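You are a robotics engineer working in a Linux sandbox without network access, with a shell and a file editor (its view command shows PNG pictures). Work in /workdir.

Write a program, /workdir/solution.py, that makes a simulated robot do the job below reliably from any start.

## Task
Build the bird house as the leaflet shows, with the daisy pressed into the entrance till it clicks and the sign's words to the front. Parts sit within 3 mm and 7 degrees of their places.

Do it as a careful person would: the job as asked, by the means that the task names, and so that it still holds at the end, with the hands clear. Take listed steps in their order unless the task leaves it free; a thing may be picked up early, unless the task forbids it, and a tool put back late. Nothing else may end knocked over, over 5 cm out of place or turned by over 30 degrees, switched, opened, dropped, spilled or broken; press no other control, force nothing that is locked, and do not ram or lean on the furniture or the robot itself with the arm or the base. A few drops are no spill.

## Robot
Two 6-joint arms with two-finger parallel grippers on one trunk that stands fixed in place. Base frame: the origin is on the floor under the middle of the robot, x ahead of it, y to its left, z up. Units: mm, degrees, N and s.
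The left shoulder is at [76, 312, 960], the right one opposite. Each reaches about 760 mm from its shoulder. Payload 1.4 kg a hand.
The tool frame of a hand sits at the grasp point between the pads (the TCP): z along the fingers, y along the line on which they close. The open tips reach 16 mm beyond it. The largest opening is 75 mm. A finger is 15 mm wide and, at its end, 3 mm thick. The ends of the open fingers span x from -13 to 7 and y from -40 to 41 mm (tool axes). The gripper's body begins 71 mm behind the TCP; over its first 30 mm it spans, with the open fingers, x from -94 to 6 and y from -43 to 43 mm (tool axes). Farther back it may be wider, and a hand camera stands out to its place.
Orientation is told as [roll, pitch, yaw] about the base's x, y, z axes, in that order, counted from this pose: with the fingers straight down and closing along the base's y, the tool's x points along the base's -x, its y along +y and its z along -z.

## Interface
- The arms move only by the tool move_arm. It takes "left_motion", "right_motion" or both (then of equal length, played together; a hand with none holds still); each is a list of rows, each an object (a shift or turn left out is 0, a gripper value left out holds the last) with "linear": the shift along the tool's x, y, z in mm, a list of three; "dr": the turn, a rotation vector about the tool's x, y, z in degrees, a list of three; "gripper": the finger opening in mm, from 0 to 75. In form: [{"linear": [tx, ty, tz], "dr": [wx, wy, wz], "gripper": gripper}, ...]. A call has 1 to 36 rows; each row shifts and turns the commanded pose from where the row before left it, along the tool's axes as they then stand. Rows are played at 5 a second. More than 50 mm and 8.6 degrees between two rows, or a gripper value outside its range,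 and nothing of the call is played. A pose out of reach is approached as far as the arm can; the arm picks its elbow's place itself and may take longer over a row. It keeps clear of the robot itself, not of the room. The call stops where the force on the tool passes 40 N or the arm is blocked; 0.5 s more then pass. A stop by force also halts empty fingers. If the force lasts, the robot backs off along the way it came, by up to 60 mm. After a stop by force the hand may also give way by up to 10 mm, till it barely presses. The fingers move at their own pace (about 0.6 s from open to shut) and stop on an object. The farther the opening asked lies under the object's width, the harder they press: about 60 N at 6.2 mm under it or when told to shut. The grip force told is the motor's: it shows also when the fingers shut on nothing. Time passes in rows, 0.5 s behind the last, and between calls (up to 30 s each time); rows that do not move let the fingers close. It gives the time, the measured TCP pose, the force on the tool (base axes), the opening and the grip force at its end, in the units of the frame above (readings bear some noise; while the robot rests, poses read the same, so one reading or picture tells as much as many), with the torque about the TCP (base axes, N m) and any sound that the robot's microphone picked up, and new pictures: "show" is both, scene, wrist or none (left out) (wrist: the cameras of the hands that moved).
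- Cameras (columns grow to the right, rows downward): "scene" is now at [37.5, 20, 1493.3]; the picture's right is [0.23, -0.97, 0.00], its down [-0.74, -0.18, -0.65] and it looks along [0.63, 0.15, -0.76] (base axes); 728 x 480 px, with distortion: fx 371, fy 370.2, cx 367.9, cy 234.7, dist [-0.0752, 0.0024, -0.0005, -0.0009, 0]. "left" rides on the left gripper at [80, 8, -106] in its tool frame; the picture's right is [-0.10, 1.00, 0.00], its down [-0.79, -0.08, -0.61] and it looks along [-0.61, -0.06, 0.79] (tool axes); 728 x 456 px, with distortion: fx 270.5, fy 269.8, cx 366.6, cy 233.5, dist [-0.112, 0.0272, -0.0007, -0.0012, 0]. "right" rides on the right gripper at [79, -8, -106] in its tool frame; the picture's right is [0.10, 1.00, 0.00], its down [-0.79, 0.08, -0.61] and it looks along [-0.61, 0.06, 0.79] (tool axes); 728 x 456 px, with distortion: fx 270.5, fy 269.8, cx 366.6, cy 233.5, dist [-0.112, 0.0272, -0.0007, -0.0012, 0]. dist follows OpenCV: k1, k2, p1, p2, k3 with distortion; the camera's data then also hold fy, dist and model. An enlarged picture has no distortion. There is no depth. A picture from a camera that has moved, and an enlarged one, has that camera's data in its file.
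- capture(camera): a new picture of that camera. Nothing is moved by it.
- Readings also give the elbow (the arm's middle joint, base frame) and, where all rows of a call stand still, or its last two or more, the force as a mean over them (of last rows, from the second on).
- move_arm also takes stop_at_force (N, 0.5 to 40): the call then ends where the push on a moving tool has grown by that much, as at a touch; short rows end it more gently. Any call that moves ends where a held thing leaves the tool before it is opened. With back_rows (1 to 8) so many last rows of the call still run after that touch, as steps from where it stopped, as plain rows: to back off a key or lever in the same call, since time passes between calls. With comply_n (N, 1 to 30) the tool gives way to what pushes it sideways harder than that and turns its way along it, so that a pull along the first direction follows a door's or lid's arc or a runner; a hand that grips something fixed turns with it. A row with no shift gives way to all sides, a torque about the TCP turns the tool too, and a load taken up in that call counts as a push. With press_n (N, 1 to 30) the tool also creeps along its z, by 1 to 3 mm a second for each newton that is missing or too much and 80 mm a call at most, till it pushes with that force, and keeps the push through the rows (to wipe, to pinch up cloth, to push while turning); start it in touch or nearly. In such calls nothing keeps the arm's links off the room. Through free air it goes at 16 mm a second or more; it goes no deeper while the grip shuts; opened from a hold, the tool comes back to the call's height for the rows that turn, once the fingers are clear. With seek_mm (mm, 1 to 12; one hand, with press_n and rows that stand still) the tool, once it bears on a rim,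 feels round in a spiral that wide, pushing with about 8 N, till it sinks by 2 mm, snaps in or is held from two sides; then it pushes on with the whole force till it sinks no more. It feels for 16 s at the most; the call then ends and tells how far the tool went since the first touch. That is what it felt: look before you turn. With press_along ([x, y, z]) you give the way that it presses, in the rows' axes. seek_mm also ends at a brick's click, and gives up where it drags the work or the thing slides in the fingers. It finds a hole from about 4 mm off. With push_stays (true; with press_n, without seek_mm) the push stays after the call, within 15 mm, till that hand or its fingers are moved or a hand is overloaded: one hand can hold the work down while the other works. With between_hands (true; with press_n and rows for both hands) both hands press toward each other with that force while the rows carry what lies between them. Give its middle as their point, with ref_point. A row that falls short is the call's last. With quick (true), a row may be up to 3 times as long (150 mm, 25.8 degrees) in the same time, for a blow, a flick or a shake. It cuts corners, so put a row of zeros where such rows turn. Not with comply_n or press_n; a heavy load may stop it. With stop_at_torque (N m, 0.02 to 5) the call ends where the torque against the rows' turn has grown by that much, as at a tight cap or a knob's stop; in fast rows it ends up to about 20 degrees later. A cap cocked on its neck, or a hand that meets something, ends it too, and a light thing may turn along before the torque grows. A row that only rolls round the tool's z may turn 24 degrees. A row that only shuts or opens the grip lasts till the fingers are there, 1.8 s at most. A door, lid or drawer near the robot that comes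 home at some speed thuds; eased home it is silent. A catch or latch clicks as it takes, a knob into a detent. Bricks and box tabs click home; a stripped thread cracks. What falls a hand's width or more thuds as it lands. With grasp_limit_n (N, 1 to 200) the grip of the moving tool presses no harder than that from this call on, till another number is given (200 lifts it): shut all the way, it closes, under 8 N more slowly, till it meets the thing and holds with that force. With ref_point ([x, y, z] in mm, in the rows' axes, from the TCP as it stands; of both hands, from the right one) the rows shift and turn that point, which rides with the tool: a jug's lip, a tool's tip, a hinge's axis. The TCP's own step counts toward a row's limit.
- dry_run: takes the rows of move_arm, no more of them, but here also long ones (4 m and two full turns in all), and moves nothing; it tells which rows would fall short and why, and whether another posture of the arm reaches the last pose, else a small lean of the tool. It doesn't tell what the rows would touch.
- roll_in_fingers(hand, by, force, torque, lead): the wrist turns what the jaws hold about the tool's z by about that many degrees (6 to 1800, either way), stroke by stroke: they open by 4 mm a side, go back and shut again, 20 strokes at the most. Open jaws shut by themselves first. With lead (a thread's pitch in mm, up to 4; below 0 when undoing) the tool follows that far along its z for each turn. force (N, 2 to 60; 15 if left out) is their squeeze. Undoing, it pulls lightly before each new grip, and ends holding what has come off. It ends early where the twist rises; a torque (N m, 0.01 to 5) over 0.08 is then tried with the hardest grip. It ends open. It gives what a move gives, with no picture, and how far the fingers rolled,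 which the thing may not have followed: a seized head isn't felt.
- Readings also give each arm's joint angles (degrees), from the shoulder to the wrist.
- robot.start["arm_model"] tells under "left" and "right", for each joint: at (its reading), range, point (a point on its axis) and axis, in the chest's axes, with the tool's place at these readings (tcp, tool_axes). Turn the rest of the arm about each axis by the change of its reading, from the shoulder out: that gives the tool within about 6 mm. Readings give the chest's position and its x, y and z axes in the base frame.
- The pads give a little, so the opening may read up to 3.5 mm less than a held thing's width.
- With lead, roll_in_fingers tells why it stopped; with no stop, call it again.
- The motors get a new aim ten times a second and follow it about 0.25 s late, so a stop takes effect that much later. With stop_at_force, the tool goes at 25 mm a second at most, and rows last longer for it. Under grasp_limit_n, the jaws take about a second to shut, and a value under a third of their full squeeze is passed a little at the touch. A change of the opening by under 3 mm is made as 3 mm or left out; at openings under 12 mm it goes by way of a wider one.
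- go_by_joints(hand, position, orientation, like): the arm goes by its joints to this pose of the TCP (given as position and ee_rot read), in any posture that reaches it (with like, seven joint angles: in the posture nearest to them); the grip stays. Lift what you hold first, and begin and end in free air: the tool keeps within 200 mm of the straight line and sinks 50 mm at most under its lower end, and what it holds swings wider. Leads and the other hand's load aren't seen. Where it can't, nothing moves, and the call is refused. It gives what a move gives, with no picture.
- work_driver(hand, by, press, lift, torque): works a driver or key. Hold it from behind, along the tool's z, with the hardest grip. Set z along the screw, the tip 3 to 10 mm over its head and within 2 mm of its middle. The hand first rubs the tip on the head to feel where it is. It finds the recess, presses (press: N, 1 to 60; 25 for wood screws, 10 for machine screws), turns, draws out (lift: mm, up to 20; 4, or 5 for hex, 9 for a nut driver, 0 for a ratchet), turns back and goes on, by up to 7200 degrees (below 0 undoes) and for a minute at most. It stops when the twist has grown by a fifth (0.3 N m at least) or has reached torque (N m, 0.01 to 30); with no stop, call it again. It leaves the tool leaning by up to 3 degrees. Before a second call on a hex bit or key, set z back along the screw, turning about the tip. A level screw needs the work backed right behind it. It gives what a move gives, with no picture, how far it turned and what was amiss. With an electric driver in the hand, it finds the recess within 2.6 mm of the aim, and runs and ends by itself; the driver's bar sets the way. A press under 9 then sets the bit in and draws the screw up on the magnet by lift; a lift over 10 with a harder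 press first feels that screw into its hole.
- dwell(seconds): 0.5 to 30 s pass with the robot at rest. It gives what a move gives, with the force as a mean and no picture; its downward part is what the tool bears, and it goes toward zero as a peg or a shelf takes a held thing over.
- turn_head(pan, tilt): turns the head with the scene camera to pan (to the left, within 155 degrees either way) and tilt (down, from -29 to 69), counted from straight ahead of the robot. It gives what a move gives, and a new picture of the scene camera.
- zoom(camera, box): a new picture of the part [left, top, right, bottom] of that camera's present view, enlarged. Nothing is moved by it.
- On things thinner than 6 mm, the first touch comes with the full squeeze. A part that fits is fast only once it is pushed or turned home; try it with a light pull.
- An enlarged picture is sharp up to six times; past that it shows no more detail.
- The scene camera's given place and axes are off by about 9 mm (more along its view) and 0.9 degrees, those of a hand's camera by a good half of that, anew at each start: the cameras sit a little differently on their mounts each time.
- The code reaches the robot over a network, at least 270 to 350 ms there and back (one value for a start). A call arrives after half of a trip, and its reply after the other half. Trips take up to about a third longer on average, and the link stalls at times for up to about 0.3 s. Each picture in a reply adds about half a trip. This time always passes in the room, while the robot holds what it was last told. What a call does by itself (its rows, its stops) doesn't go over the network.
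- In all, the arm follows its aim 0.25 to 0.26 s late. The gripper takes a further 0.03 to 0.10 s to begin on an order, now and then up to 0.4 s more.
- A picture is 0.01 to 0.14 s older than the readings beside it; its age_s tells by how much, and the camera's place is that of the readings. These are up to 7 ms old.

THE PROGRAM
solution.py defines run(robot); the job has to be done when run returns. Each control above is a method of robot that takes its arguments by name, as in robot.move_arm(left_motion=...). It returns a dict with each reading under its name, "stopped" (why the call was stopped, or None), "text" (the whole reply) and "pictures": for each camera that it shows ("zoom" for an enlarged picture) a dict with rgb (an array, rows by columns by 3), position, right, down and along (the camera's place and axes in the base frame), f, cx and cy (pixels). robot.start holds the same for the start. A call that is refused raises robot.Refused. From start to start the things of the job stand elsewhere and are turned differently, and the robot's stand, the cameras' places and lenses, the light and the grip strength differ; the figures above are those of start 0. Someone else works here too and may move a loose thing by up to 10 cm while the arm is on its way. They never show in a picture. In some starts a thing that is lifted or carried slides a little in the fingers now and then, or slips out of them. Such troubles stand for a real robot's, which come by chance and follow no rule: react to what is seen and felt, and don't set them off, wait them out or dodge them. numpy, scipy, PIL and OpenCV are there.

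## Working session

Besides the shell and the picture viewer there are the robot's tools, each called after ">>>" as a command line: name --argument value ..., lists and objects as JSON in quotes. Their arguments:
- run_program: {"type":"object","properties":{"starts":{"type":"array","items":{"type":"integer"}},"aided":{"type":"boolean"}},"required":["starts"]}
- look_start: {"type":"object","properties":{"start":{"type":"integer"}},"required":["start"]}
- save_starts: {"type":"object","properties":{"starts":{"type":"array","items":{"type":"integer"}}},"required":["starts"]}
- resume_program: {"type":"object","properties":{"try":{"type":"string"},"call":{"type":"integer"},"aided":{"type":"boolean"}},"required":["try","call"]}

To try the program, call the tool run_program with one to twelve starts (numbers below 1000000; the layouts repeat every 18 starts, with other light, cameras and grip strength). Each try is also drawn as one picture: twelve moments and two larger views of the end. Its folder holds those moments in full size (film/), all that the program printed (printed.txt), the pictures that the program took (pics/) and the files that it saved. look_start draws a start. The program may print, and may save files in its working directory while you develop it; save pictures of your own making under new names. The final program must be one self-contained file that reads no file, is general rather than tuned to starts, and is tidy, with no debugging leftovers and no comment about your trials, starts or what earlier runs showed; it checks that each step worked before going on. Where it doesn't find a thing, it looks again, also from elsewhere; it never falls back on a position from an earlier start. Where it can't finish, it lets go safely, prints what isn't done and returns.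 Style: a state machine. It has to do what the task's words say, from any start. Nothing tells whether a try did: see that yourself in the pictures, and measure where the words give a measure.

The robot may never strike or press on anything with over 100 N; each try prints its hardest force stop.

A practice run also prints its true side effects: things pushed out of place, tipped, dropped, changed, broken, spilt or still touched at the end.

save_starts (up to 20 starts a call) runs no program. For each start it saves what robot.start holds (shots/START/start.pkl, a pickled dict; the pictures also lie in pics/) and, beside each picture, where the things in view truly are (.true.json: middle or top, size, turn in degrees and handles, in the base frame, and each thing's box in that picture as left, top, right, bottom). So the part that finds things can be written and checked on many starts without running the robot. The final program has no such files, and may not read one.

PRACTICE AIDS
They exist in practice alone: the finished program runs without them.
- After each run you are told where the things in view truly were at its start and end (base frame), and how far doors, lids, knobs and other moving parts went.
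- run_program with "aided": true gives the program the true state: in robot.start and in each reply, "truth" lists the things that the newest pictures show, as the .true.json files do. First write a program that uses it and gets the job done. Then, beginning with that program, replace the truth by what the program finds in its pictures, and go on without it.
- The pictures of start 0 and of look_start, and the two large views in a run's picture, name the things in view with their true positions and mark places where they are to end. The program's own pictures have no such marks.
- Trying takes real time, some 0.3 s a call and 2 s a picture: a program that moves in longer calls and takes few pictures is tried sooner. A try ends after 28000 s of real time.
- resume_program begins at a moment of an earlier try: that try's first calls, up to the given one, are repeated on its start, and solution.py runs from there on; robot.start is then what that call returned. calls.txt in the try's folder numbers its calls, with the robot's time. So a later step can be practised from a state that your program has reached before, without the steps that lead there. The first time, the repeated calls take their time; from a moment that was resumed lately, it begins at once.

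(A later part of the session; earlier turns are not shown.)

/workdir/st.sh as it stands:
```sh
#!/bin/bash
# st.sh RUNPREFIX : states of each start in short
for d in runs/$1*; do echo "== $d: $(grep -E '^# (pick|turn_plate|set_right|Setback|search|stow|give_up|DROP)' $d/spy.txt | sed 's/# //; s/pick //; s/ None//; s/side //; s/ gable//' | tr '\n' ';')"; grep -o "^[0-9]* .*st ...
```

>>> run_program --starts '[127,128,129,130,131,132,133,134,135,139,141,142]'

```text
start 127: the program ran to its end; ended at 1395 s after 753 calls; force stops 0; side effects: none; picture: runs/036_start127/film.png
truly, at the start (base frame, mm): lawn plate middle [385.0, 25.0, 758.0], turned -6.0 degrees; corner post middle [282.0, 452.0, 812.0], turned -88.0 degrees; corner post middle [285.0, 382.0, 812.0], turned -88.0 degrees; corner post middle [287.0, 312.0, 812.0], turned -88.0 degrees; corner post middle [290.0, 242.0, 812.0], turned -88.0 degrees; side wall middle [373.0, 415.0, 806.0], turned -88.0 degrees; side wall middle [379.0, 285.0, 806.0], turned -88.0 degrees; plain gable middle [483.0, 420.0, 833.0], turned -88.0 degrees; entrance gable middle [488.0, 290.0, 833.0], turned -88.0 degrees; pitched roof middle [490.0, -195.0, 802.0], turned -89.0 degrees; picket fence middle [299.0, -159.0, 782.0], turned -89.0 degrees; picket fence middle [302.0, -259.0, 782.0], turned -89.0 degrees; garden sign middle [383.0, -337.0, 800.0], turned -89.0 degrees; wooden bird middle [458.0, -357.0, 763.0], turned 107.0 degrees; daisy ring middle [386.0, -142.0, 768.0], turned -2.0 degrees; gel swatch tile middle [340.0, -450.0, 751.0], turned -90.0 degrees
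truly, at the end (base frame, mm): lawn plate middle [429.0, 42.0, 758.0], turned -89.0 degrees; corner post middle [410.0, 0.0, 811.0], turned 178.0 degrees; corner post middle [409.0, 84.0, 811.0], turned -177.0 degrees; entrance gable middle [409.0, 42.0, 843.0], turned -90.0 degrees; pitched roof middle [452.0, 42.0, 900.0], turned -89.0 degrees; picket fence middle [361.0, 101.0, 780.0], turned -89.0 degrees; picket fence middle [362.0, -19.0, 780.0], turned -89.0 degrees; garden sign middle [382.0, 114.0, 798.0], turned -89.0 degrees; wooden bird middle [451.0, 44.0, 957.0], turned -89.0 degrees; daisy ring middle [404.0, 42.0, 850.0], turned -90.0 degrees; art brush middle [240.0, -540.0, 755.0], turned -90.0 degrees; gel swatch tile middle [340.0, -540.0, 751.0], turned -90.0 degrees; gel swatch tile middle [340.0, -450.0, 751.0], turned -90.0 degrees; gel pot lid middle [350.0, -680.0, 783.0], turned -90.0 degrees; gel pot middle [350.0, -680.0, 768.0], turned -90.0 degrees; sixty second key middle [507.0, -539.0, 849.0], slid to -0.0 (shut 0.0, open 2.0)
truly, parts that move: thirty second key slides from 0 (shut) to 2 (open) mm: -0 at the start, -0 to -0 on the way, -0 at the end; sixty second key slides from 0 (shut) to 2 (open) mm: -0 at the start, -0 to -0 on the way, -0 at the end
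The bird house is built.
cpu 131.542438708 calls 753 t 1393.3

start 128: the program ran to its end; ended at 1359 s after 714 calls; force stops 0; side effects: none; picture: runs/036_start128/film.png
truly, at the start (base frame, mm): lawn plate middle [557.0, 98.0, 758.0], turned 179.0 degrees; corner post middle [420.0, 497.0, 812.0], turned -90.0 degrees; corner post middle [420.0, 427.0, 812.0], turned -90.0 degrees; corner post middle [421.0, 357.0, 812.0], turned -90.0 degrees; corner post middle [421.0, 287.0, 812.0], turned -90.0 degrees; side wall middle [510.0, 457.0, 806.0], turned -90.0 degrees; side wall middle [511.0, 327.0, 806.0], turned -90.0 degrees; plain gable middle [620.0, 458.0, 833.0], turned -90.0 degrees; entrance gable middle [621.0, 328.0, 833.0], turned -90.0 degrees; pitched roof middle [615.0, -149.0, 802.0], turned -92.0 degrees; picket fence middle [427.0, -103.0, 782.0], turned -92.0 degrees; picket fence middle [423.0, -203.0, 782.0], turned -92.0 degrees; garden sign middle [501.0, -285.0, 800.0], turned -92.0 degrees; wooden bird middle [674.0, -299.0, 778.0], turned -23.0 degrees; daisy ring middle [494.0, -148.0, 768.0], turned 70.0 degrees; art brush middle [390.0, -490.0, 755.0], turned -90.0 degrees
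truly, at the end (base frame, mm): lawn plate middle [452.0, 75.0, 758.0], turned -90.0 degrees; corner post middle [432.0, 117.0, 811.0], turned -88.0 degrees; corner post middle [432.0, 33.0, 811.0], turned 0.0 degrees; entrance gable middle [432.0, 74.0, 843.0], turned -90.0 degrees; pitched roof middle [473.0, 74.0, 900.0], turned -90.0 degrees; picket fence middle [384.0, 135.0, 780.0], turned -90.0 degrees; picket fence middle [384.0, 15.0, 780.0], turned -91.0 degrees; garden sign middle [406.0, 148.0, 798.0], turned -90.0 degrees; wooden bird middle [473.0, 76.0, 957.0], turned -91.0 degrees; daisy ring middle [427.0, 74.0, 850.0], turned 89.0 degrees; art brush middle [390.0, -490.0, 755.0], turned -90.0 degrees; gel pot lid middle [500.0, -630.0, 783.0], turned -90.0 degrees; gel swatch tile middle [490.0, -490.0, 751.0], turned -90.0 degrees; gel pot middle [500.0, -630.0, 768.0], turned -90.0 degrees; gel swatch tile middle [490.0, -400.0, 751.0], turned -90.0 degrees; wall board middle [530.0, 392.0, 763.0], turned -90.0 degrees
truly, parts that move: thirty second key slides from 0 (shut) to 2 (open) mm: -0 at the start, -0 to -0 on the way, -0 at the end; sixty second key slides from 0 (shut) to 2 (open) mm: -0 at the start, -0 to -0 on the way, -0 at the end
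The bird house is built.
cpu 132.186804648 calls 714 t 1356.6

start 129: the program ran to its end; ended at 1513 s after 775 calls; force stops 0; side effects: none; picture: runs/036_start129/film.png
truly, at the start (base frame, mm): lawn plate middle [331.0, 16.0, 758.0], turned -99.0 degrees; corner post middle [224.0, 416.0, 812.0], turned -92.0 degrees; corner post middle [221.0, 346.0, 812.0], turned -92.0 degrees; corner post middle [218.0, 276.0, 812.0], turned -92.0 degrees; corner post middle [216.0, 206.0, 812.0], turned -92.0 degrees; side wall middle [312.0, 372.0, 806.0], turned -92.0 degrees; side wall middle [307.0, 242.0, 806.0], turned -92.0 degrees; plain gable middle [422.0, 368.0, 833.0], turned -92.0 degrees; entrance gable middle [417.0, 238.0, 833.0], turned -92.0 degrees; pitched roof middle [436.0, -233.0, 802.0], turned -96.0 degrees; picket fence middle [252.0, -172.0, 782.0], turned -96.0 degrees; picket fence middle [241.0, -271.0, 782.0], turned -96.0 degrees; garden sign middle [311.0, -360.0, 800.0], turned -96.0 degrees; wooden bird middle [425.0, -376.0, 779.0], turned -96.0 degrees; daisy ring middle [325.0, -214.0, 768.0], turned 32.0 degrees; roof board middle [352.0, -269.0, 759.0], turned -96.0 degrees
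truly, at the end (base frame, mm): lawn plate middle [427.0, 31.0, 758.0], turned -93.0 degrees; corner post middle [405.0, -10.0, 811.0], turned 177.0 degrees; corner post middle [409.0, 74.0, 811.0], turned -91.0 degrees; entrance gable middle [408.0, 31.0, 843.0], turned -93.0 degrees; pitched roof middle [449.0, 30.0, 900.0], turned -92.0 degrees; picket fence middle [356.0, -26.0, 780.0], turned -93.0 degrees; picket fence middle [362.0, 94.0, 780.0], turned 88.0 degrees; garden sign middle [385.0, 106.0, 798.0], turned -93.0 degrees; wooden bird middle [449.0, 31.0, 957.0], turned -93.0 degrees; daisy ring middle [402.0, 31.0, 850.0], turned -93.0 degrees; art brush middle [190.0, -590.0, 755.0], turned -90.0 degrees; gel swatch tile middle [290.0, -500.0, 751.0], turned -90.0 degrees; gel swatch tile middle [290.0, -590.0, 751.0], turned -90.0 degrees; thirty second key middle [457.0, -559.0, 849.0], slid to -0.0 (shut 0.0, open 2.0); sixty second key middle [457.0, -589.0, 849.0], slid to -0.0 (shut 0.0, open 2.0); gel pot lid middle [300.0, -730.0, 783.0], turned -90.0 degrees
truly, parts that move: thirty second key slides from 0 (shut) to 2 (open) mm: -0 at the start, -0 to -0 on the way, -0 at the end; sixty second key slides from 0 (shut) to 2 (open) mm: -0 at the start, -0 to -0 on the way, -0 at the end
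Setback: the roof sticks on its way in.
   at call 665
Setback: the plate or board is not where it was.
   at call 684
The bird house is built.
cpu 128.08708057 calls 775 t 1511.2

start 130: the program ran to its end; ended at 1351 s after 725 calls; force stops 0; side effects: none; picture: runs/036_start130/film.png
truly, at the start (base frame, mm): lawn plate middle [410.0, 16.0, 758.0], turned -88.0 degrees; corner post middle [288.0, 426.0, 812.0], turned -93.0 degrees; corner post middle [285.0, 356.0, 812.0], turned -93.0 degrees; corner post middle [282.0, 287.0, 812.0], turned -93.0 degrees; corner post middle [278.0, 217.0, 812.0], turned -93.0 degrees; side wall middle [376.0, 382.0, 806.0], turned -93.0 degrees; side wall middle [370.0, 252.0, 806.0], turned -93.0 degrees; plain gable middle [486.0, 377.0, 833.0], turned -93.0 degrees; entrance gable middle [480.0, 247.0, 833.0], turned -93.0 degrees; pitched roof middle [486.0, -233.0, 802.0], turned -91.0 degrees; picket fence middle [297.0, -188.0, 782.0], turned -91.0 degrees; picket fence middle [295.0, -288.0, 782.0], turned -91.0 degrees; garden sign middle [373.0, -370.0, 800.0], turned -91.0 degrees; wooden bird middle [538.0, -393.0, 778.0], turned -162.0 degrees; daisy ring middle [354.0, -225.0, 768.0], turned -152.0 degrees; roof board middle [405.0, -276.0, 759.0], turned -91.0 degrees
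truly, at the end (base frame, mm): lawn plate middle [439.0, 30.0, 758.0], turned -88.0 degrees; corner post middle [420.0, -12.0, 811.0], turned -179.0 degrees; corner post middle [418.0, 72.0, 811.0], turned 4.0 degrees; entrance gable middle [419.0, 30.0, 843.0], turned -88.0 degrees; pitched roof middle [461.0, 31.0, 900.0], turned -89.0 degrees; picket fence middle [369.0, 89.0, 780.0], turned -88.0 degrees; picket fence middle [372.0, -32.0, 780.0], turned -88.0 degrees; garden sign middle [391.0, 102.0, 798.0], turned -88.0 degrees; wooden bird middle [460.0, 32.0, 957.0], turned -89.0 degrees; daisy ring middle [413.0, 29.0, 850.0], turned 92.0 degrees; art brush middle [240.0, -590.0, 755.0], turned -90.0 degrees; gel swatch tile middle [340.0, -500.0, 751.0], turned -90.0 degrees; gel swatch tile middle [340.0, -590.0, 751.0], turned -90.0 degrees; gel pot lid middle [350.0, -730.0, 783.0], turned -90.0 degrees; thirty second key middle [507.0, -559.0, 849.0], slid to -0.0 (shut 0.0, open 2.0); sixty second key middle [507.0, -589.0, 849.0], slid to -0.0 (shut 0.0, open 2.0)
truly, parts that move: thirty second key slides from 0 (shut) to 2 (open) mm: -0 at the start, -0 to -0 on the way, -0 at the end; sixty second key slides from 0 (shut) to 2 (open) mm: -0 at the start, -0 to -0 on the way, -0 at the end
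The bird house is built.
cpu 132.009240222 calls 725 t 1348.6

start 131: the program ran to its end; ended at 1287 s after 687 calls; force stops 0; side effects: none; picture: runs/036_start131/film.png
truly, at the start (base frame, mm): lawn plate middle [438.0, 105.0, 758.0], turned -94.0 degrees; corner post middle [337.0, 483.0, 812.0], turned -88.0 degrees; corner post middle [339.0, 413.0, 812.0], turned -88.0 degrees; corner post middle [341.0, 343.0, 812.0], turned -88.0 degrees; corner post middle [343.0, 273.0, 812.0], turned -88.0 degrees; side wall middle [428.0, 446.0, 806.0], turned -88.0 degrees; side wall middle [432.0, 316.0, 806.0], turned -88.0 degrees; plain gable middle [538.0, 449.0, 833.0], turned -88.0 degrees; entrance gable middle [542.0, 319.0, 833.0], turned -88.0 degrees; pitched roof middle [516.0, -145.0, 802.0], turned -90.0 degrees; picket fence middle [326.0, -105.0, 782.0], turned -90.0 degrees; picket fence middle [326.0, -205.0, 782.0], turned -90.0 degrees; garden sign middle [406.0, -285.0, 800.0], turned -90.0 degrees; wooden bird middle [521.0, -288.0, 779.0], turned -90.0 degrees; daisy ring middle [412.0, -183.0, 768.0], turned -94.0 degrees; roof board middle [436.0, -190.0, 759.0], turned -90.0 degrees
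truly, at the end (base frame, mm): lawn plate middle [421.0, 70.0, 758.0], turned -92.0 degrees; corner post middle [399.0, 29.0, 811.0], turned -94.0 degrees; corner post middle [486.0, 110.0, 811.0], turned -91.0 degrees; corner post middle [402.0, 113.0, 811.0], turned -92.0 degrees; plain gable middle [485.0, 68.0, 843.0], turned -92.0 degrees; entrance gable middle [401.0, 72.0, 843.0], turned -92.0 degrees; pitched roof middle [442.0, 70.0, 900.0], turned -92.0 degrees; picket fence middle [355.0, 133.0, 780.0], turned -93.0 degrees; picket fence middle [350.0, 13.0, 780.0], turned -92.0 degrees; garden sign middle [377.0, 145.0, 798.0], turned -92.0 degrees; wooden bird middle [442.0, 72.0, 957.0], turned -93.0 degrees; daisy ring middle [395.0, 72.0, 850.0], turned 88.0 degrees; art brush middle [290.0, -490.0, 755.0], turned -90.0 degrees; gel pot lid middle [400.0, -630.0, 783.0], turned -90.0 degrees; gel swatch tile middle [390.0, -490.0, 751.0], turned -90.0 degrees; gel pot middle [400.0, -630.0, 768.0], turned -90.0 degrees
truly, parts that move: thirty second key slides from 0 (shut) to 2 (open) mm: -0 at the start, -0 to -0 on the way, -0 at the end; sixty second key slides from 0 (shut) to 2 (open) mm: -0 at the start, -0 to -0 on the way, -0 at the end
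Setback: the roof is not where it was.
   at call 604
The bird house is built.
cpu 128.162943295 calls 687 t 1284.7

start 132: the program ran to its end; ended at 1350 s after 700 calls; force stops 0; side effects: none; picture: runs/036_start132/film.png
truly, at the start (base frame, mm): lawn plate middle [396.0, -26.0, 758.0], turned 15.0 degrees; corner post middle [233.0, 387.0, 812.0], turned -86.0 degrees; corner post middle [238.0, 317.0, 812.0], turned -86.0 degrees; corner post middle [243.0, 247.0, 812.0], turned -86.0 degrees; corner post middle [248.0, 177.0, 812.0], turned -86.0 degrees; side wall middle [326.0, 353.0, 806.0], turned -86.0 degrees; side wall middle [335.0, 223.0, 806.0], turned -86.0 degrees; plain gable middle [436.0, 361.0, 833.0], turned -86.0 degrees; entrance gable middle [445.0, 231.0, 833.0], turned -86.0 degrees; pitched roof middle [442.0, -221.0, 799.0], turned -4.0 degrees; picket fence middle [235.0, -210.0, 782.0], turned -90.0 degrees; picket fence middle [235.0, -310.0, 782.0], turned -90.0 degrees; garden sign middle [315.0, -390.0, 800.0], turned -90.0 degrees; wooden bird middle [430.0, -394.0, 779.0], turned -90.0 degrees; daisy ring middle [199.0, -391.0, 768.0], turned 156.0 degrees; roof board middle [345.0, -295.0, 759.0], turned -90.0 degrees
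truly, at the end (base frame, mm): lawn plate middle [440.0, 30.0, 758.0], turned -90.0 degrees; corner post middle [420.0, -12.0, 811.0], turned 179.0 degrees; corner post middle [504.0, 72.0, 811.0], turned -179.0 degrees; corner post middle [419.0, 72.0, 811.0], turned -177.0 degrees; side wall middle [462.0, 72.0, 816.0], turned 180.0 degrees; plain gable middle [504.0, 30.0, 843.0], turned -90.0 degrees; entrance gable middle [420.0, 30.0, 843.0], turned -90.0 degrees; pitched roof middle [462.0, 30.0, 900.0], turned -90.0 degrees; picket fence middle [372.0, 90.0, 780.0], turned -90.0 degrees; picket fence middle [372.0, -30.0, 780.0], turned 90.0 degrees; garden sign middle [393.0, 103.0, 798.0], turned -85.0 degrees; wooden bird middle [462.0, 31.0, 957.0], turned -90.0 degrees; daisy ring middle [415.0, 30.0, 850.0], turned -45.0 degrees; art brush middle [190.0, -590.0, 755.0], turned -90.0 degrees; gel swatch tile middle [290.0, -500.0, 751.0], turned -90.0 degrees; gel swatch tile middle [290.0, -590.0, 751.0], turned -90.0 degrees
truly, parts that move: thirty second key slides from 0 (shut) to 2 (open) mm: -0 at the start, -0 to -0 on the way, -0 at the end; sixty second key slides from 0 (shut) to 2 (open) mm: -0 at the start, -0 to -0 on the way, -0 at the end
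The bird house is built.
cpu 127.634589376 calls 700 t 1347.9

start 133: the program ran to its end; ended at 1488 s after 759 calls; force stops 0; side effects: none; picture: runs/036_start133/film.png
truly, at the start (base frame, mm): lawn plate middle [478.0, -51.0, 758.0], turned -11.0 degrees; corner post middle [381.0, 350.0, 812.0], turned -89.0 degrees; corner post middle [382.0, 280.0, 812.0], turned -89.0 degrees; corner post middle [383.0, 210.0, 812.0], turned -89.0 degrees; corner post middle [384.0, 140.0, 812.0], turned -89.0 degrees; side wall middle [472.0, 311.0, 806.0], turned -89.0 degrees; side wall middle [473.0, 181.0, 806.0], turned -89.0 degrees; plain gable middle [582.0, 312.0, 833.0], turned -89.0 degrees; entrance gable middle [583.0, 182.0, 833.0], turned -89.0 degrees; pitched roof middle [575.0, -300.0, 802.0], turned -90.0 degrees; picket fence middle [385.0, -260.0, 782.0], turned -90.0 degrees; picket fence middle [385.0, -360.0, 782.0], turned -90.0 degrees; garden sign middle [465.0, -440.0, 800.0], turned -90.0 degrees; wooden bird middle [650.0, -454.0, 772.0], turned 34.0 degrees; daisy ring middle [350.0, -466.0, 768.0], turned -155.0 degrees; roof board middle [495.0, -345.0, 759.0], turned -90.0 degrees
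truly, at the end (base frame, mm): lawn plate middle [436.0, -28.0, 758.0], turned -91.0 degrees; corner post middle [416.0, -70.0, 811.0], turned -91.0 degrees; corner post middle [500.0, 13.0, 811.0], turned 179.0 degrees; corner post middle [500.0, -71.0, 811.0], turned -90.0 degrees; corner post middle [416.0, 14.0, 811.0], turned -178.0 degrees; side wall middle [459.0, 14.0, 816.0], turned 179.0 degrees; side wall middle [458.0, -70.0, 816.0], turned -180.0 degrees; plain gable middle [500.0, -29.0, 843.0], turned -90.0 degrees; entrance gable middle [416.0, -28.0, 843.0], turned -90.0 degrees; pitched roof middle [458.0, -29.0, 900.0], turned -90.0 degrees; picket fence middle [368.0, 32.0, 780.0], turned -90.0 degrees; picket fence middle [367.0, -87.0, 780.0], turned -91.0 degrees; garden sign middle [390.0, 46.0, 798.0], turned -91.0 degrees; wooden bird middle [458.0, -27.0, 957.0], turned -91.0 degrees; daisy ring middle [411.0, -28.0, 850.0], turned -91.0 degrees; art brush middle [340.0, -640.0, 755.0], turned -90.0 degrees
truly, parts that move: thirty second key slides from 0 (shut) to 2 (open) mm: -0 at the start, -0 to -0 on the way, -0 at the end
Setback: the plate or board is not where it was.
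   at call 337
Setback: the plate or board is not where it was.
   at call 346
Setback: the entrance gable has slid in the fingers.
   at call 419
The bird house is built.
cpu 147.694704558 calls 759 t 1485.8

start 134: the program ran to its end; ended at 1359 s after 726 calls; force stops 0; side effects: none; picture: runs/036_start134/film.png
truly, at the start (base frame, mm): lawn plate middle [533.0, 44.0, 758.0], turned 106.0 degrees; corner post middle [436.0, 457.0, 812.0], turned -86.0 degrees; corner post middle [440.0, 387.0, 812.0], turned -86.0 degrees; corner post middle [445.0, 317.0, 812.0], turned -86.0 degrees; corner post middle [449.0, 247.0, 812.0], turned -86.0 degrees; side wall middle [528.0, 423.0, 806.0], turned -86.0 degrees; side wall middle [536.0, 293.0, 806.0], turned -86.0 degrees; plain gable middle [638.0, 429.0, 833.0], turned -86.0 degrees; entrance gable middle [646.0, 300.0, 833.0], turned -86.0 degrees; pitched roof middle [625.0, -200.0, 802.0], turned -90.0 degrees; picket fence middle [435.0, -160.0, 782.0], turned -90.0 degrees; picket fence middle [435.0, -260.0, 782.0], turned -90.0 degrees; garden sign middle [515.0, -340.0, 800.0], turned -90.0 degrees; wooden bird middle [702.0, -363.0, 772.0], turned -160.0 degrees; daisy ring middle [505.0, -170.0, 768.0], turned -90.0 degrees; art brush middle [390.0, -540.0, 755.0], turned -90.0 degrees
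truly, at the end (base frame, mm): lawn plate middle [466.0, 31.0, 758.0], turned -92.0 degrees; corner post middle [447.0, 74.0, 811.0], turned -92.0 degrees; corner post middle [444.0, -11.0, 811.0], turned 88.0 degrees; entrance gable middle [445.0, 31.0, 843.0], turned -92.0 degrees; pitched roof middle [487.0, 30.0, 900.0], turned -92.0 degrees; picket fence middle [400.0, 93.0, 780.0], turned -91.0 degrees; picket fence middle [396.0, -27.0, 780.0], turned -92.0 degrees; garden sign middle [422.0, 106.0, 798.0], turned -93.0 degrees; wooden bird middle [487.0, 32.0, 957.0], turned -91.0 degrees; daisy ring middle [440.0, 32.0, 850.0], turned -162.0 degrees; art brush middle [390.0, -540.0, 755.0], turned -90.0 degrees; gel swatch tile middle [490.0, -540.0, 751.0], turned -90.0 degrees; gel swatch tile middle [490.0, -450.0, 751.0], turned -90.0 degrees; gel pot lid middle [500.0, -680.0, 783.0], turned -90.0 degrees; gel pot middle [500.0, -680.0, 768.0], turned -90.0 degrees
truly, parts that move: thirty second key slides from 0 (shut) to 2 (open) mm: -0 at the start, -0 to -0 on the way, -0 at the end
The bird house is built.
cpu 117.736668151 calls 726 t 1356.4

start 135: the program ran to its end; ended at 1242 s after 692 calls; force stops 0; side effects: none; picture: runs/036_start135/film.png
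truly, at the start (base frame, mm): lawn plate middle [477.0, -12.0, 758.0], turned 6.0 degrees; corner post middle [381.0, 370.0, 812.0], turned -84.0 degrees; corner post middle [388.0, 300.0, 812.0], turned -84.0 degrees; corner post middle [395.0, 230.0, 812.0], turned -84.0 degrees; corner post middle [402.0, 161.0, 812.0], turned -84.0 degrees; side wall middle [475.0, 339.0, 806.0], turned -84.0 degrees; side wall middle [488.0, 209.0, 806.0], turned -84.0 degrees; plain gable middle [584.0, 350.0, 833.0], turned -84.0 degrees; entrance gable middle [597.0, 220.0, 833.0], turned -84.0 degrees; pitched roof middle [559.0, -237.0, 802.0], turned -88.0 degrees; picket fence middle [368.0, -202.0, 782.0], turned -88.0 degrees; picket fence middle [370.0, -302.0, 782.0], turned -88.0 degrees; garden sign middle [452.0, -380.0, 800.0], turned -88.0 degrees; wooden bird middle [605.0, -391.0, 778.0], turned -162.0 degrees; daisy ring middle [426.0, -289.0, 768.0], turned -77.0 degrees; roof board middle [480.0, -284.0, 759.0], turned -88.0 degrees
truly, at the end (base frame, mm): lawn plate middle [430.0, 23.0, 758.0], turned -89.0 degrees; corner post middle [411.0, -20.0, 811.0], turned -92.0 degrees; corner post middle [410.0, 65.0, 811.0], turned 92.0 degrees; entrance gable middle [410.0, 23.0, 843.0], turned -89.0 degrees; pitched roof middle [451.0, 24.0, 900.0], turned -89.0 degrees; picket fence middle [362.0, 82.0, 780.0], turned -89.0 degrees; picket fence middle [363.0, -38.0, 780.0], turned -89.0 degrees; garden sign middle [384.0, 95.0, 798.0], turned -90.0 degrees; wooden bird middle [451.0, 25.0, 957.0], turned -89.0 degrees; daisy ring middle [405.0, 23.0, 850.0], turned -41.0 degrees; art brush middle [340.0, -590.0, 755.0], turned -90.0 degrees; gel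 swatch tile middle [440.0, -500.0, 751.0], turned -90.0 degrees; gel swatch tile middle [440.0, -590.0, 751.0], turned -90.0 degrees; gel pot lid middle [450.0, -730.0, 783.0], turned -90.0 degrees; gel pot middle [450.0, -730.0, 768.0], turned -90.0 degrees; blue t-shirt middle [421.0, 793.0, 782.0], its own corners (two of the hem, then the upper outer ends) [[426.0, 714.0, 751.0], [417.0, 786.0, 751.0], [519.0, 842.0, 751.0], [344.0, 738.0, 751.0]], the middle of its top edge [443.0, 877.0, 755.0], 21% lying open
truly, parts that move: thirty second key slides from 0 (shut) to 2 (open) mm: -0 at the start, -0 to -0 on the way, -0 at the end
The bird house is built.
cpu 107.160676519 calls 692 t 1240.2

start 139: the program ran to its end; ended at 1346 s after 732 calls; force stops 0; side effects: none; picture: runs/036_start139/film.png
truly, at the start (base frame, mm): lawn plate middle [456.0, -74.0, 758.0], turned -168.0 degrees; corner post middle [279.0, 340.0, 812.0], turned -91.0 degrees; corner post middle [278.0, 270.0, 812.0], turned -91.0 degrees; corner post middle [277.0, 200.0, 812.0], turned -91.0 degrees; corner post middle [276.0, 130.0, 812.0], turned -91.0 degrees; side wall middle [368.0, 299.0, 806.0], turned -91.0 degrees; side wall middle [366.0, 169.0, 806.0], turned -91.0 degrees; plain gable middle [478.0, 297.0, 833.0], turned -91.0 degrees; entrance gable middle [476.0, 167.0, 833.0], turned -91.0 degrees; pitched roof middle [465.0, -292.0, 802.0], turned -91.0 degrees; picket fence middle [276.0, -250.0, 782.0], turned -91.0 degrees; picket fence middle [275.0, -350.0, 782.0], turned -91.0 degrees; garden sign middle [354.0, -431.0, 800.0], turned -91.0 degrees; wooden bird middle [572.0, -418.0, 757.0], turned 91.0 degrees; daisy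 ring middle [351.0, -286.0, 768.0], turned -29.0 degrees; roof board middle [385.0, -336.0, 759.0], turned -91.0 degrees
truly, at the end (base frame, mm): lawn plate middle [428.0, -28.0, 758.0], turned -92.0 degrees; corner post middle [409.0, 15.0, 811.0], turned 179.0 degrees; corner post middle [493.0, 12.0, 811.0], turned -3.0 degrees; corner post middle [491.0, -72.0, 811.0], turned -91.0 degrees; corner post middle [407.0, -69.0, 811.0], turned -2.0 degrees; side wall middle [451.0, 14.0, 816.0], turned 178.0 degrees; side wall middle [449.0, -70.0, 816.0], turned 178.0 degrees; plain gable middle [491.0, -30.0, 843.0], turned -92.0 degrees; entrance gable middle [408.0, -27.0, 843.0], turned -92.0 degrees; pitched roof middle [378.0, -277.0, 802.0], turned -90.0 degrees; picket fence middle [276.0, -250.0, 782.0], turned -91.0 degrees; picket fence middle [275.0, -350.0, 782.0], turned -91.0 degrees; garden sign middle [354.0, -431.0, 800.0], turned -91.0 degrees; wooden bird middle [572.0, -418.0, 757.0], turned 91.0 degrees; daisy ring middle [351.0, -286.0, 768.0], turned -29.0 degrees; art brush middle [240.0, -640.0, 755.0], turned -90.0 degrees
Not done: daisy, sign, fence, fence, roof, bird.
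cpu 234.186032669 calls 732 t 1345.5

start 141: the program ran to its end; ended at 1400 s after 754 calls; force stops 0; side effects: none; picture: runs/036_start141/film.png
truly, at the start (base frame, mm): lawn plate middle [369.0, 77.0, 758.0], turned 71.0 degrees; corner post middle [285.0, 460.0, 812.0], turned -90.0 degrees; corner post middle [285.0, 390.0, 812.0], turned -90.0 degrees; corner post middle [285.0, 320.0, 812.0], turned -90.0 degrees; corner post middle [285.0, 250.0, 812.0], turned -90.0 degrees; side wall middle [375.0, 420.0, 806.0], turned -90.0 degrees; side wall middle [375.0, 290.0, 806.0], turned -90.0 degrees; plain gable middle [485.0, 420.0, 833.0], turned -90.0 degrees; entrance gable middle [485.0, 290.0, 833.0], turned -90.0 degrees; pitched roof middle [494.0, -174.0, 802.0], turned -89.0 degrees; picket fence middle [304.0, -137.0, 782.0], turned -89.0 degrees; picket fence middle [306.0, -237.0, 782.0], turned -89.0 degrees; garden sign middle [387.0, -316.0, 800.0], turned -89.0 degrees; wooden bird middle [506.0, -348.0, 778.0], turned -14.0 degrees; daisy ring middle [371.0, -95.0, 768.0], turned -90.0 degrees; roof board middle [415.0, -220.0, 759.0], turned -89.0 degrees
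truly, at the end (base frame, mm): lawn plate middle [437.0, 48.0, 758.0], turned -89.0 degrees; corner post middle [417.0, 90.0, 811.0], turned -177.0 degrees; corner post middle [501.0, 90.0, 811.0], turned -180.0 degrees; corner post middle [418.0, 5.0, 811.0], turned -180.0 degrees; plain gable middle [501.0, 48.0, 843.0], turned -90.0 degrees; entrance gable middle [417.0, 47.0, 843.0], turned -90.0 degrees; pitched roof middle [458.0, 47.0, 900.0], turned -90.0 degrees; picket fence middle [368.0, 107.0, 780.0], turned -89.0 degrees; picket fence middle [369.0, -13.0, 780.0], turned -89.0 degrees; garden sign middle [390.0, 121.0, 798.0], turned -89.0 degrees; wooden bird middle [458.0, 49.0, 957.0], turned -90.0 degrees; daisy ring middle [412.0, 47.0, 850.0], turned 90.0 degrees; art brush middle [240.0, -540.0, 755.0], turned -90.0 degrees; gel swatch tile middle [340.0, -540.0, 751.0], turned -90.0 degrees; gel swatch tile middle [340.0, -450.0, 751.0], turned -90.0 degrees; gel pot lid middle [350.0, -680.0, 783.0], turned -90.0 degrees
truly, parts that move: thirty second key slides from 0 (shut) to 2 (open) mm: -0 at the start, -0 to -0 on the way, -0 at the end; sixty second key slides from 0 (shut) to 2 (open) mm: -0 at the start, -0 to -0 on the way, -0 at the end
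The bird house is built.
cpu 138.098323105 calls 754 t 1397.9

start 142: the program ran to its end; ended at 1500 s after 775 calls; force stops 0; side effects: none; picture: runs/036_start142/film.png
truly, at the start (base frame, mm): lawn plate middle [418.0, -63.0, 758.0], turned 5.0 degrees; corner post middle [289.0, 336.0, 812.0], turned -93.0 degrees; corner post middle [286.0, 266.0, 812.0], turned -93.0 degrees; corner post middle [282.0, 196.0, 812.0], turned -93.0 degrees; corner post middle [279.0, 126.0, 812.0], turned -93.0 degrees; side wall middle [377.0, 292.0, 806.0], turned -93.0 degrees; side wall middle [371.0, 162.0, 806.0], turned -93.0 degrees; plain gable middle [487.0, 286.0, 833.0], turned -93.0 degrees; entrance gable middle [481.0, 156.0, 833.0], turned -93.0 degrees; pitched roof middle [462.0, -291.0, 802.0], turned -94.0 degrees; picket fence middle [275.0, -239.0, 782.0], turned -94.0 degrees; picket fence middle [268.0, -339.0, 782.0], turned -94.0 degrees; garden sign middle [343.0, -424.0, 800.0], turned -94.0 degrees; wooden bird middle [521.0, -451.0, 778.0], turned -134.0 degrees; daisy ring middle [326.0, -338.0, 768.0], turned -20.0 degrees; wall board middle [394.0, 226.0, 763.0], turned -93.0 degrees
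truly, at the end (base frame, mm): lawn plate middle [433.0, -32.0, 758.0], turned -90.0 degrees; corner post middle [414.0, -74.0, 811.0], turned 180.0 degrees; corner post middle [498.0, 10.0, 811.0], turned -1.0 degrees; corner post middle [413.0, 10.0, 811.0], turned -178.0 degrees; plain gable middle [498.0, -32.0, 843.0], turned -91.0 degrees; entrance gable middle [414.0, -32.0, 843.0], turned -90.0 degrees; pitched roof middle [455.0, -32.0, 900.0], turned -90.0 degrees; picket fence middle [366.0, 28.0, 780.0], turned -90.0 degrees; picket fence middle [366.0, -92.0, 780.0], turned 90.0 degrees; garden sign middle [387.0, 41.0, 798.0], turned -90.0 degrees; wooden bird middle [455.0, -30.0, 957.0], turned -90.0 degrees; daisy ring middle [409.0, -32.0, 850.0], turned -90.0 degrees; art brush middle [240.0, -640.0, 755.0], turned -90.0 degrees; gel swatch tile middle [340.0, -550.0, 751.0], turned -90.0 degrees; gel swatch tile middle [340.0, -640.0, 751.0], turned -90.0 degrees; blue t-shirt middle [321.0, 743.0, 782.0], its own corners (two of the hem, then the upper outer ends) [[325.0, 664.0, 751.0], [317.0, 736.0, 751.0], [419.0, 792.0, 751.0], [244.0, 688.0, 751.0]], the middle of its top edge [343.0, 827.0, 755.0], 21% lying open
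truly, parts that move: thirty second key slides from 0 (shut) to 2 (open) mm: -0 at the start, -0 to -0 on the way, -0 at the end; sixty second key slides from 0 (shut) to 2 (open) mm: -0 at the start, -0 to -0 on the way, -0 at the end
The bird house is built.
cpu 134.381599225 calls 775 t 1498.0
```

```bash
cd /workdir; ./st.sh 036_start139; ./st.sh 036_start131; ./st.sh 036_start129; ./st.sh 036_start133
```

```text
== runs/036_start139: post 2 L20/30;turn_plate post;post 0 R20/30;post 1 L20/30;post 3 L20/20;wall 4 L71/45;wall 5 L71/35;plain 6 L71/40;entrance 7 L71/40;search entrance;search entrance;search entrance;search entrance;search entrance;search entrance;search entrance;search entrance;search entrance;search entrance;search entrance;search entrance;search entrance;give_up entrance;

== runs/036_start131: post 3 L20/20;turn_plate post;post 0 L20/30;post 1 L20/20;post 2 L20/30;wall 4 L71/45;wall 5 L71/45;plain 6 L71/40;entrance 7 L71/30;daisy 8 R30/-10;sign 9 R48/50;fence 10 L64/40;fence 11 R5/40;roof 12 R14/40;Setback: the roof is not where it was.;roof 12 R14/50;bird 13 R53/40;
471:snap 
== runs/036_start129: post 3 L20/20;turn_plate post;turn_plate post;post 0 R20/40;post 1 L20/20;post 2 L20/20;wall 4 L4/30;wall 5 L4/30;plain 6 L71/40;entrance 7 L71/30;daisy 8 R30/-20;sign 9 R6/20;fence 10 R64/-25;fence 11 R5/40;roof 12 R14/40;Setback: the roof sticks on its way in.;Setback: the plate or board is not where it was.;set_right roof;bird 13 R53/40;
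508:snap 
== runs/036_start133: post 3 L20/30;turn_plate post;post 0 L20/40;post 1 L20/30;post 2 L20/30;wall 4 L71/45;wall 5 L71/45;plain 6 L71/40;Setback: the plate or board is not where it was.;Setback: the plate or board is not where it was.;entrance 7 L71/40;Setback: the entrance has slid in the fingers.;daisy 8 R30/-20;sign 9 R48/50;fence 10 R64/40;fence 11 R64/35;roof 12 R14/30;set_right roof;bird R14/40;bird 13 R53/30;
499:snap 
```

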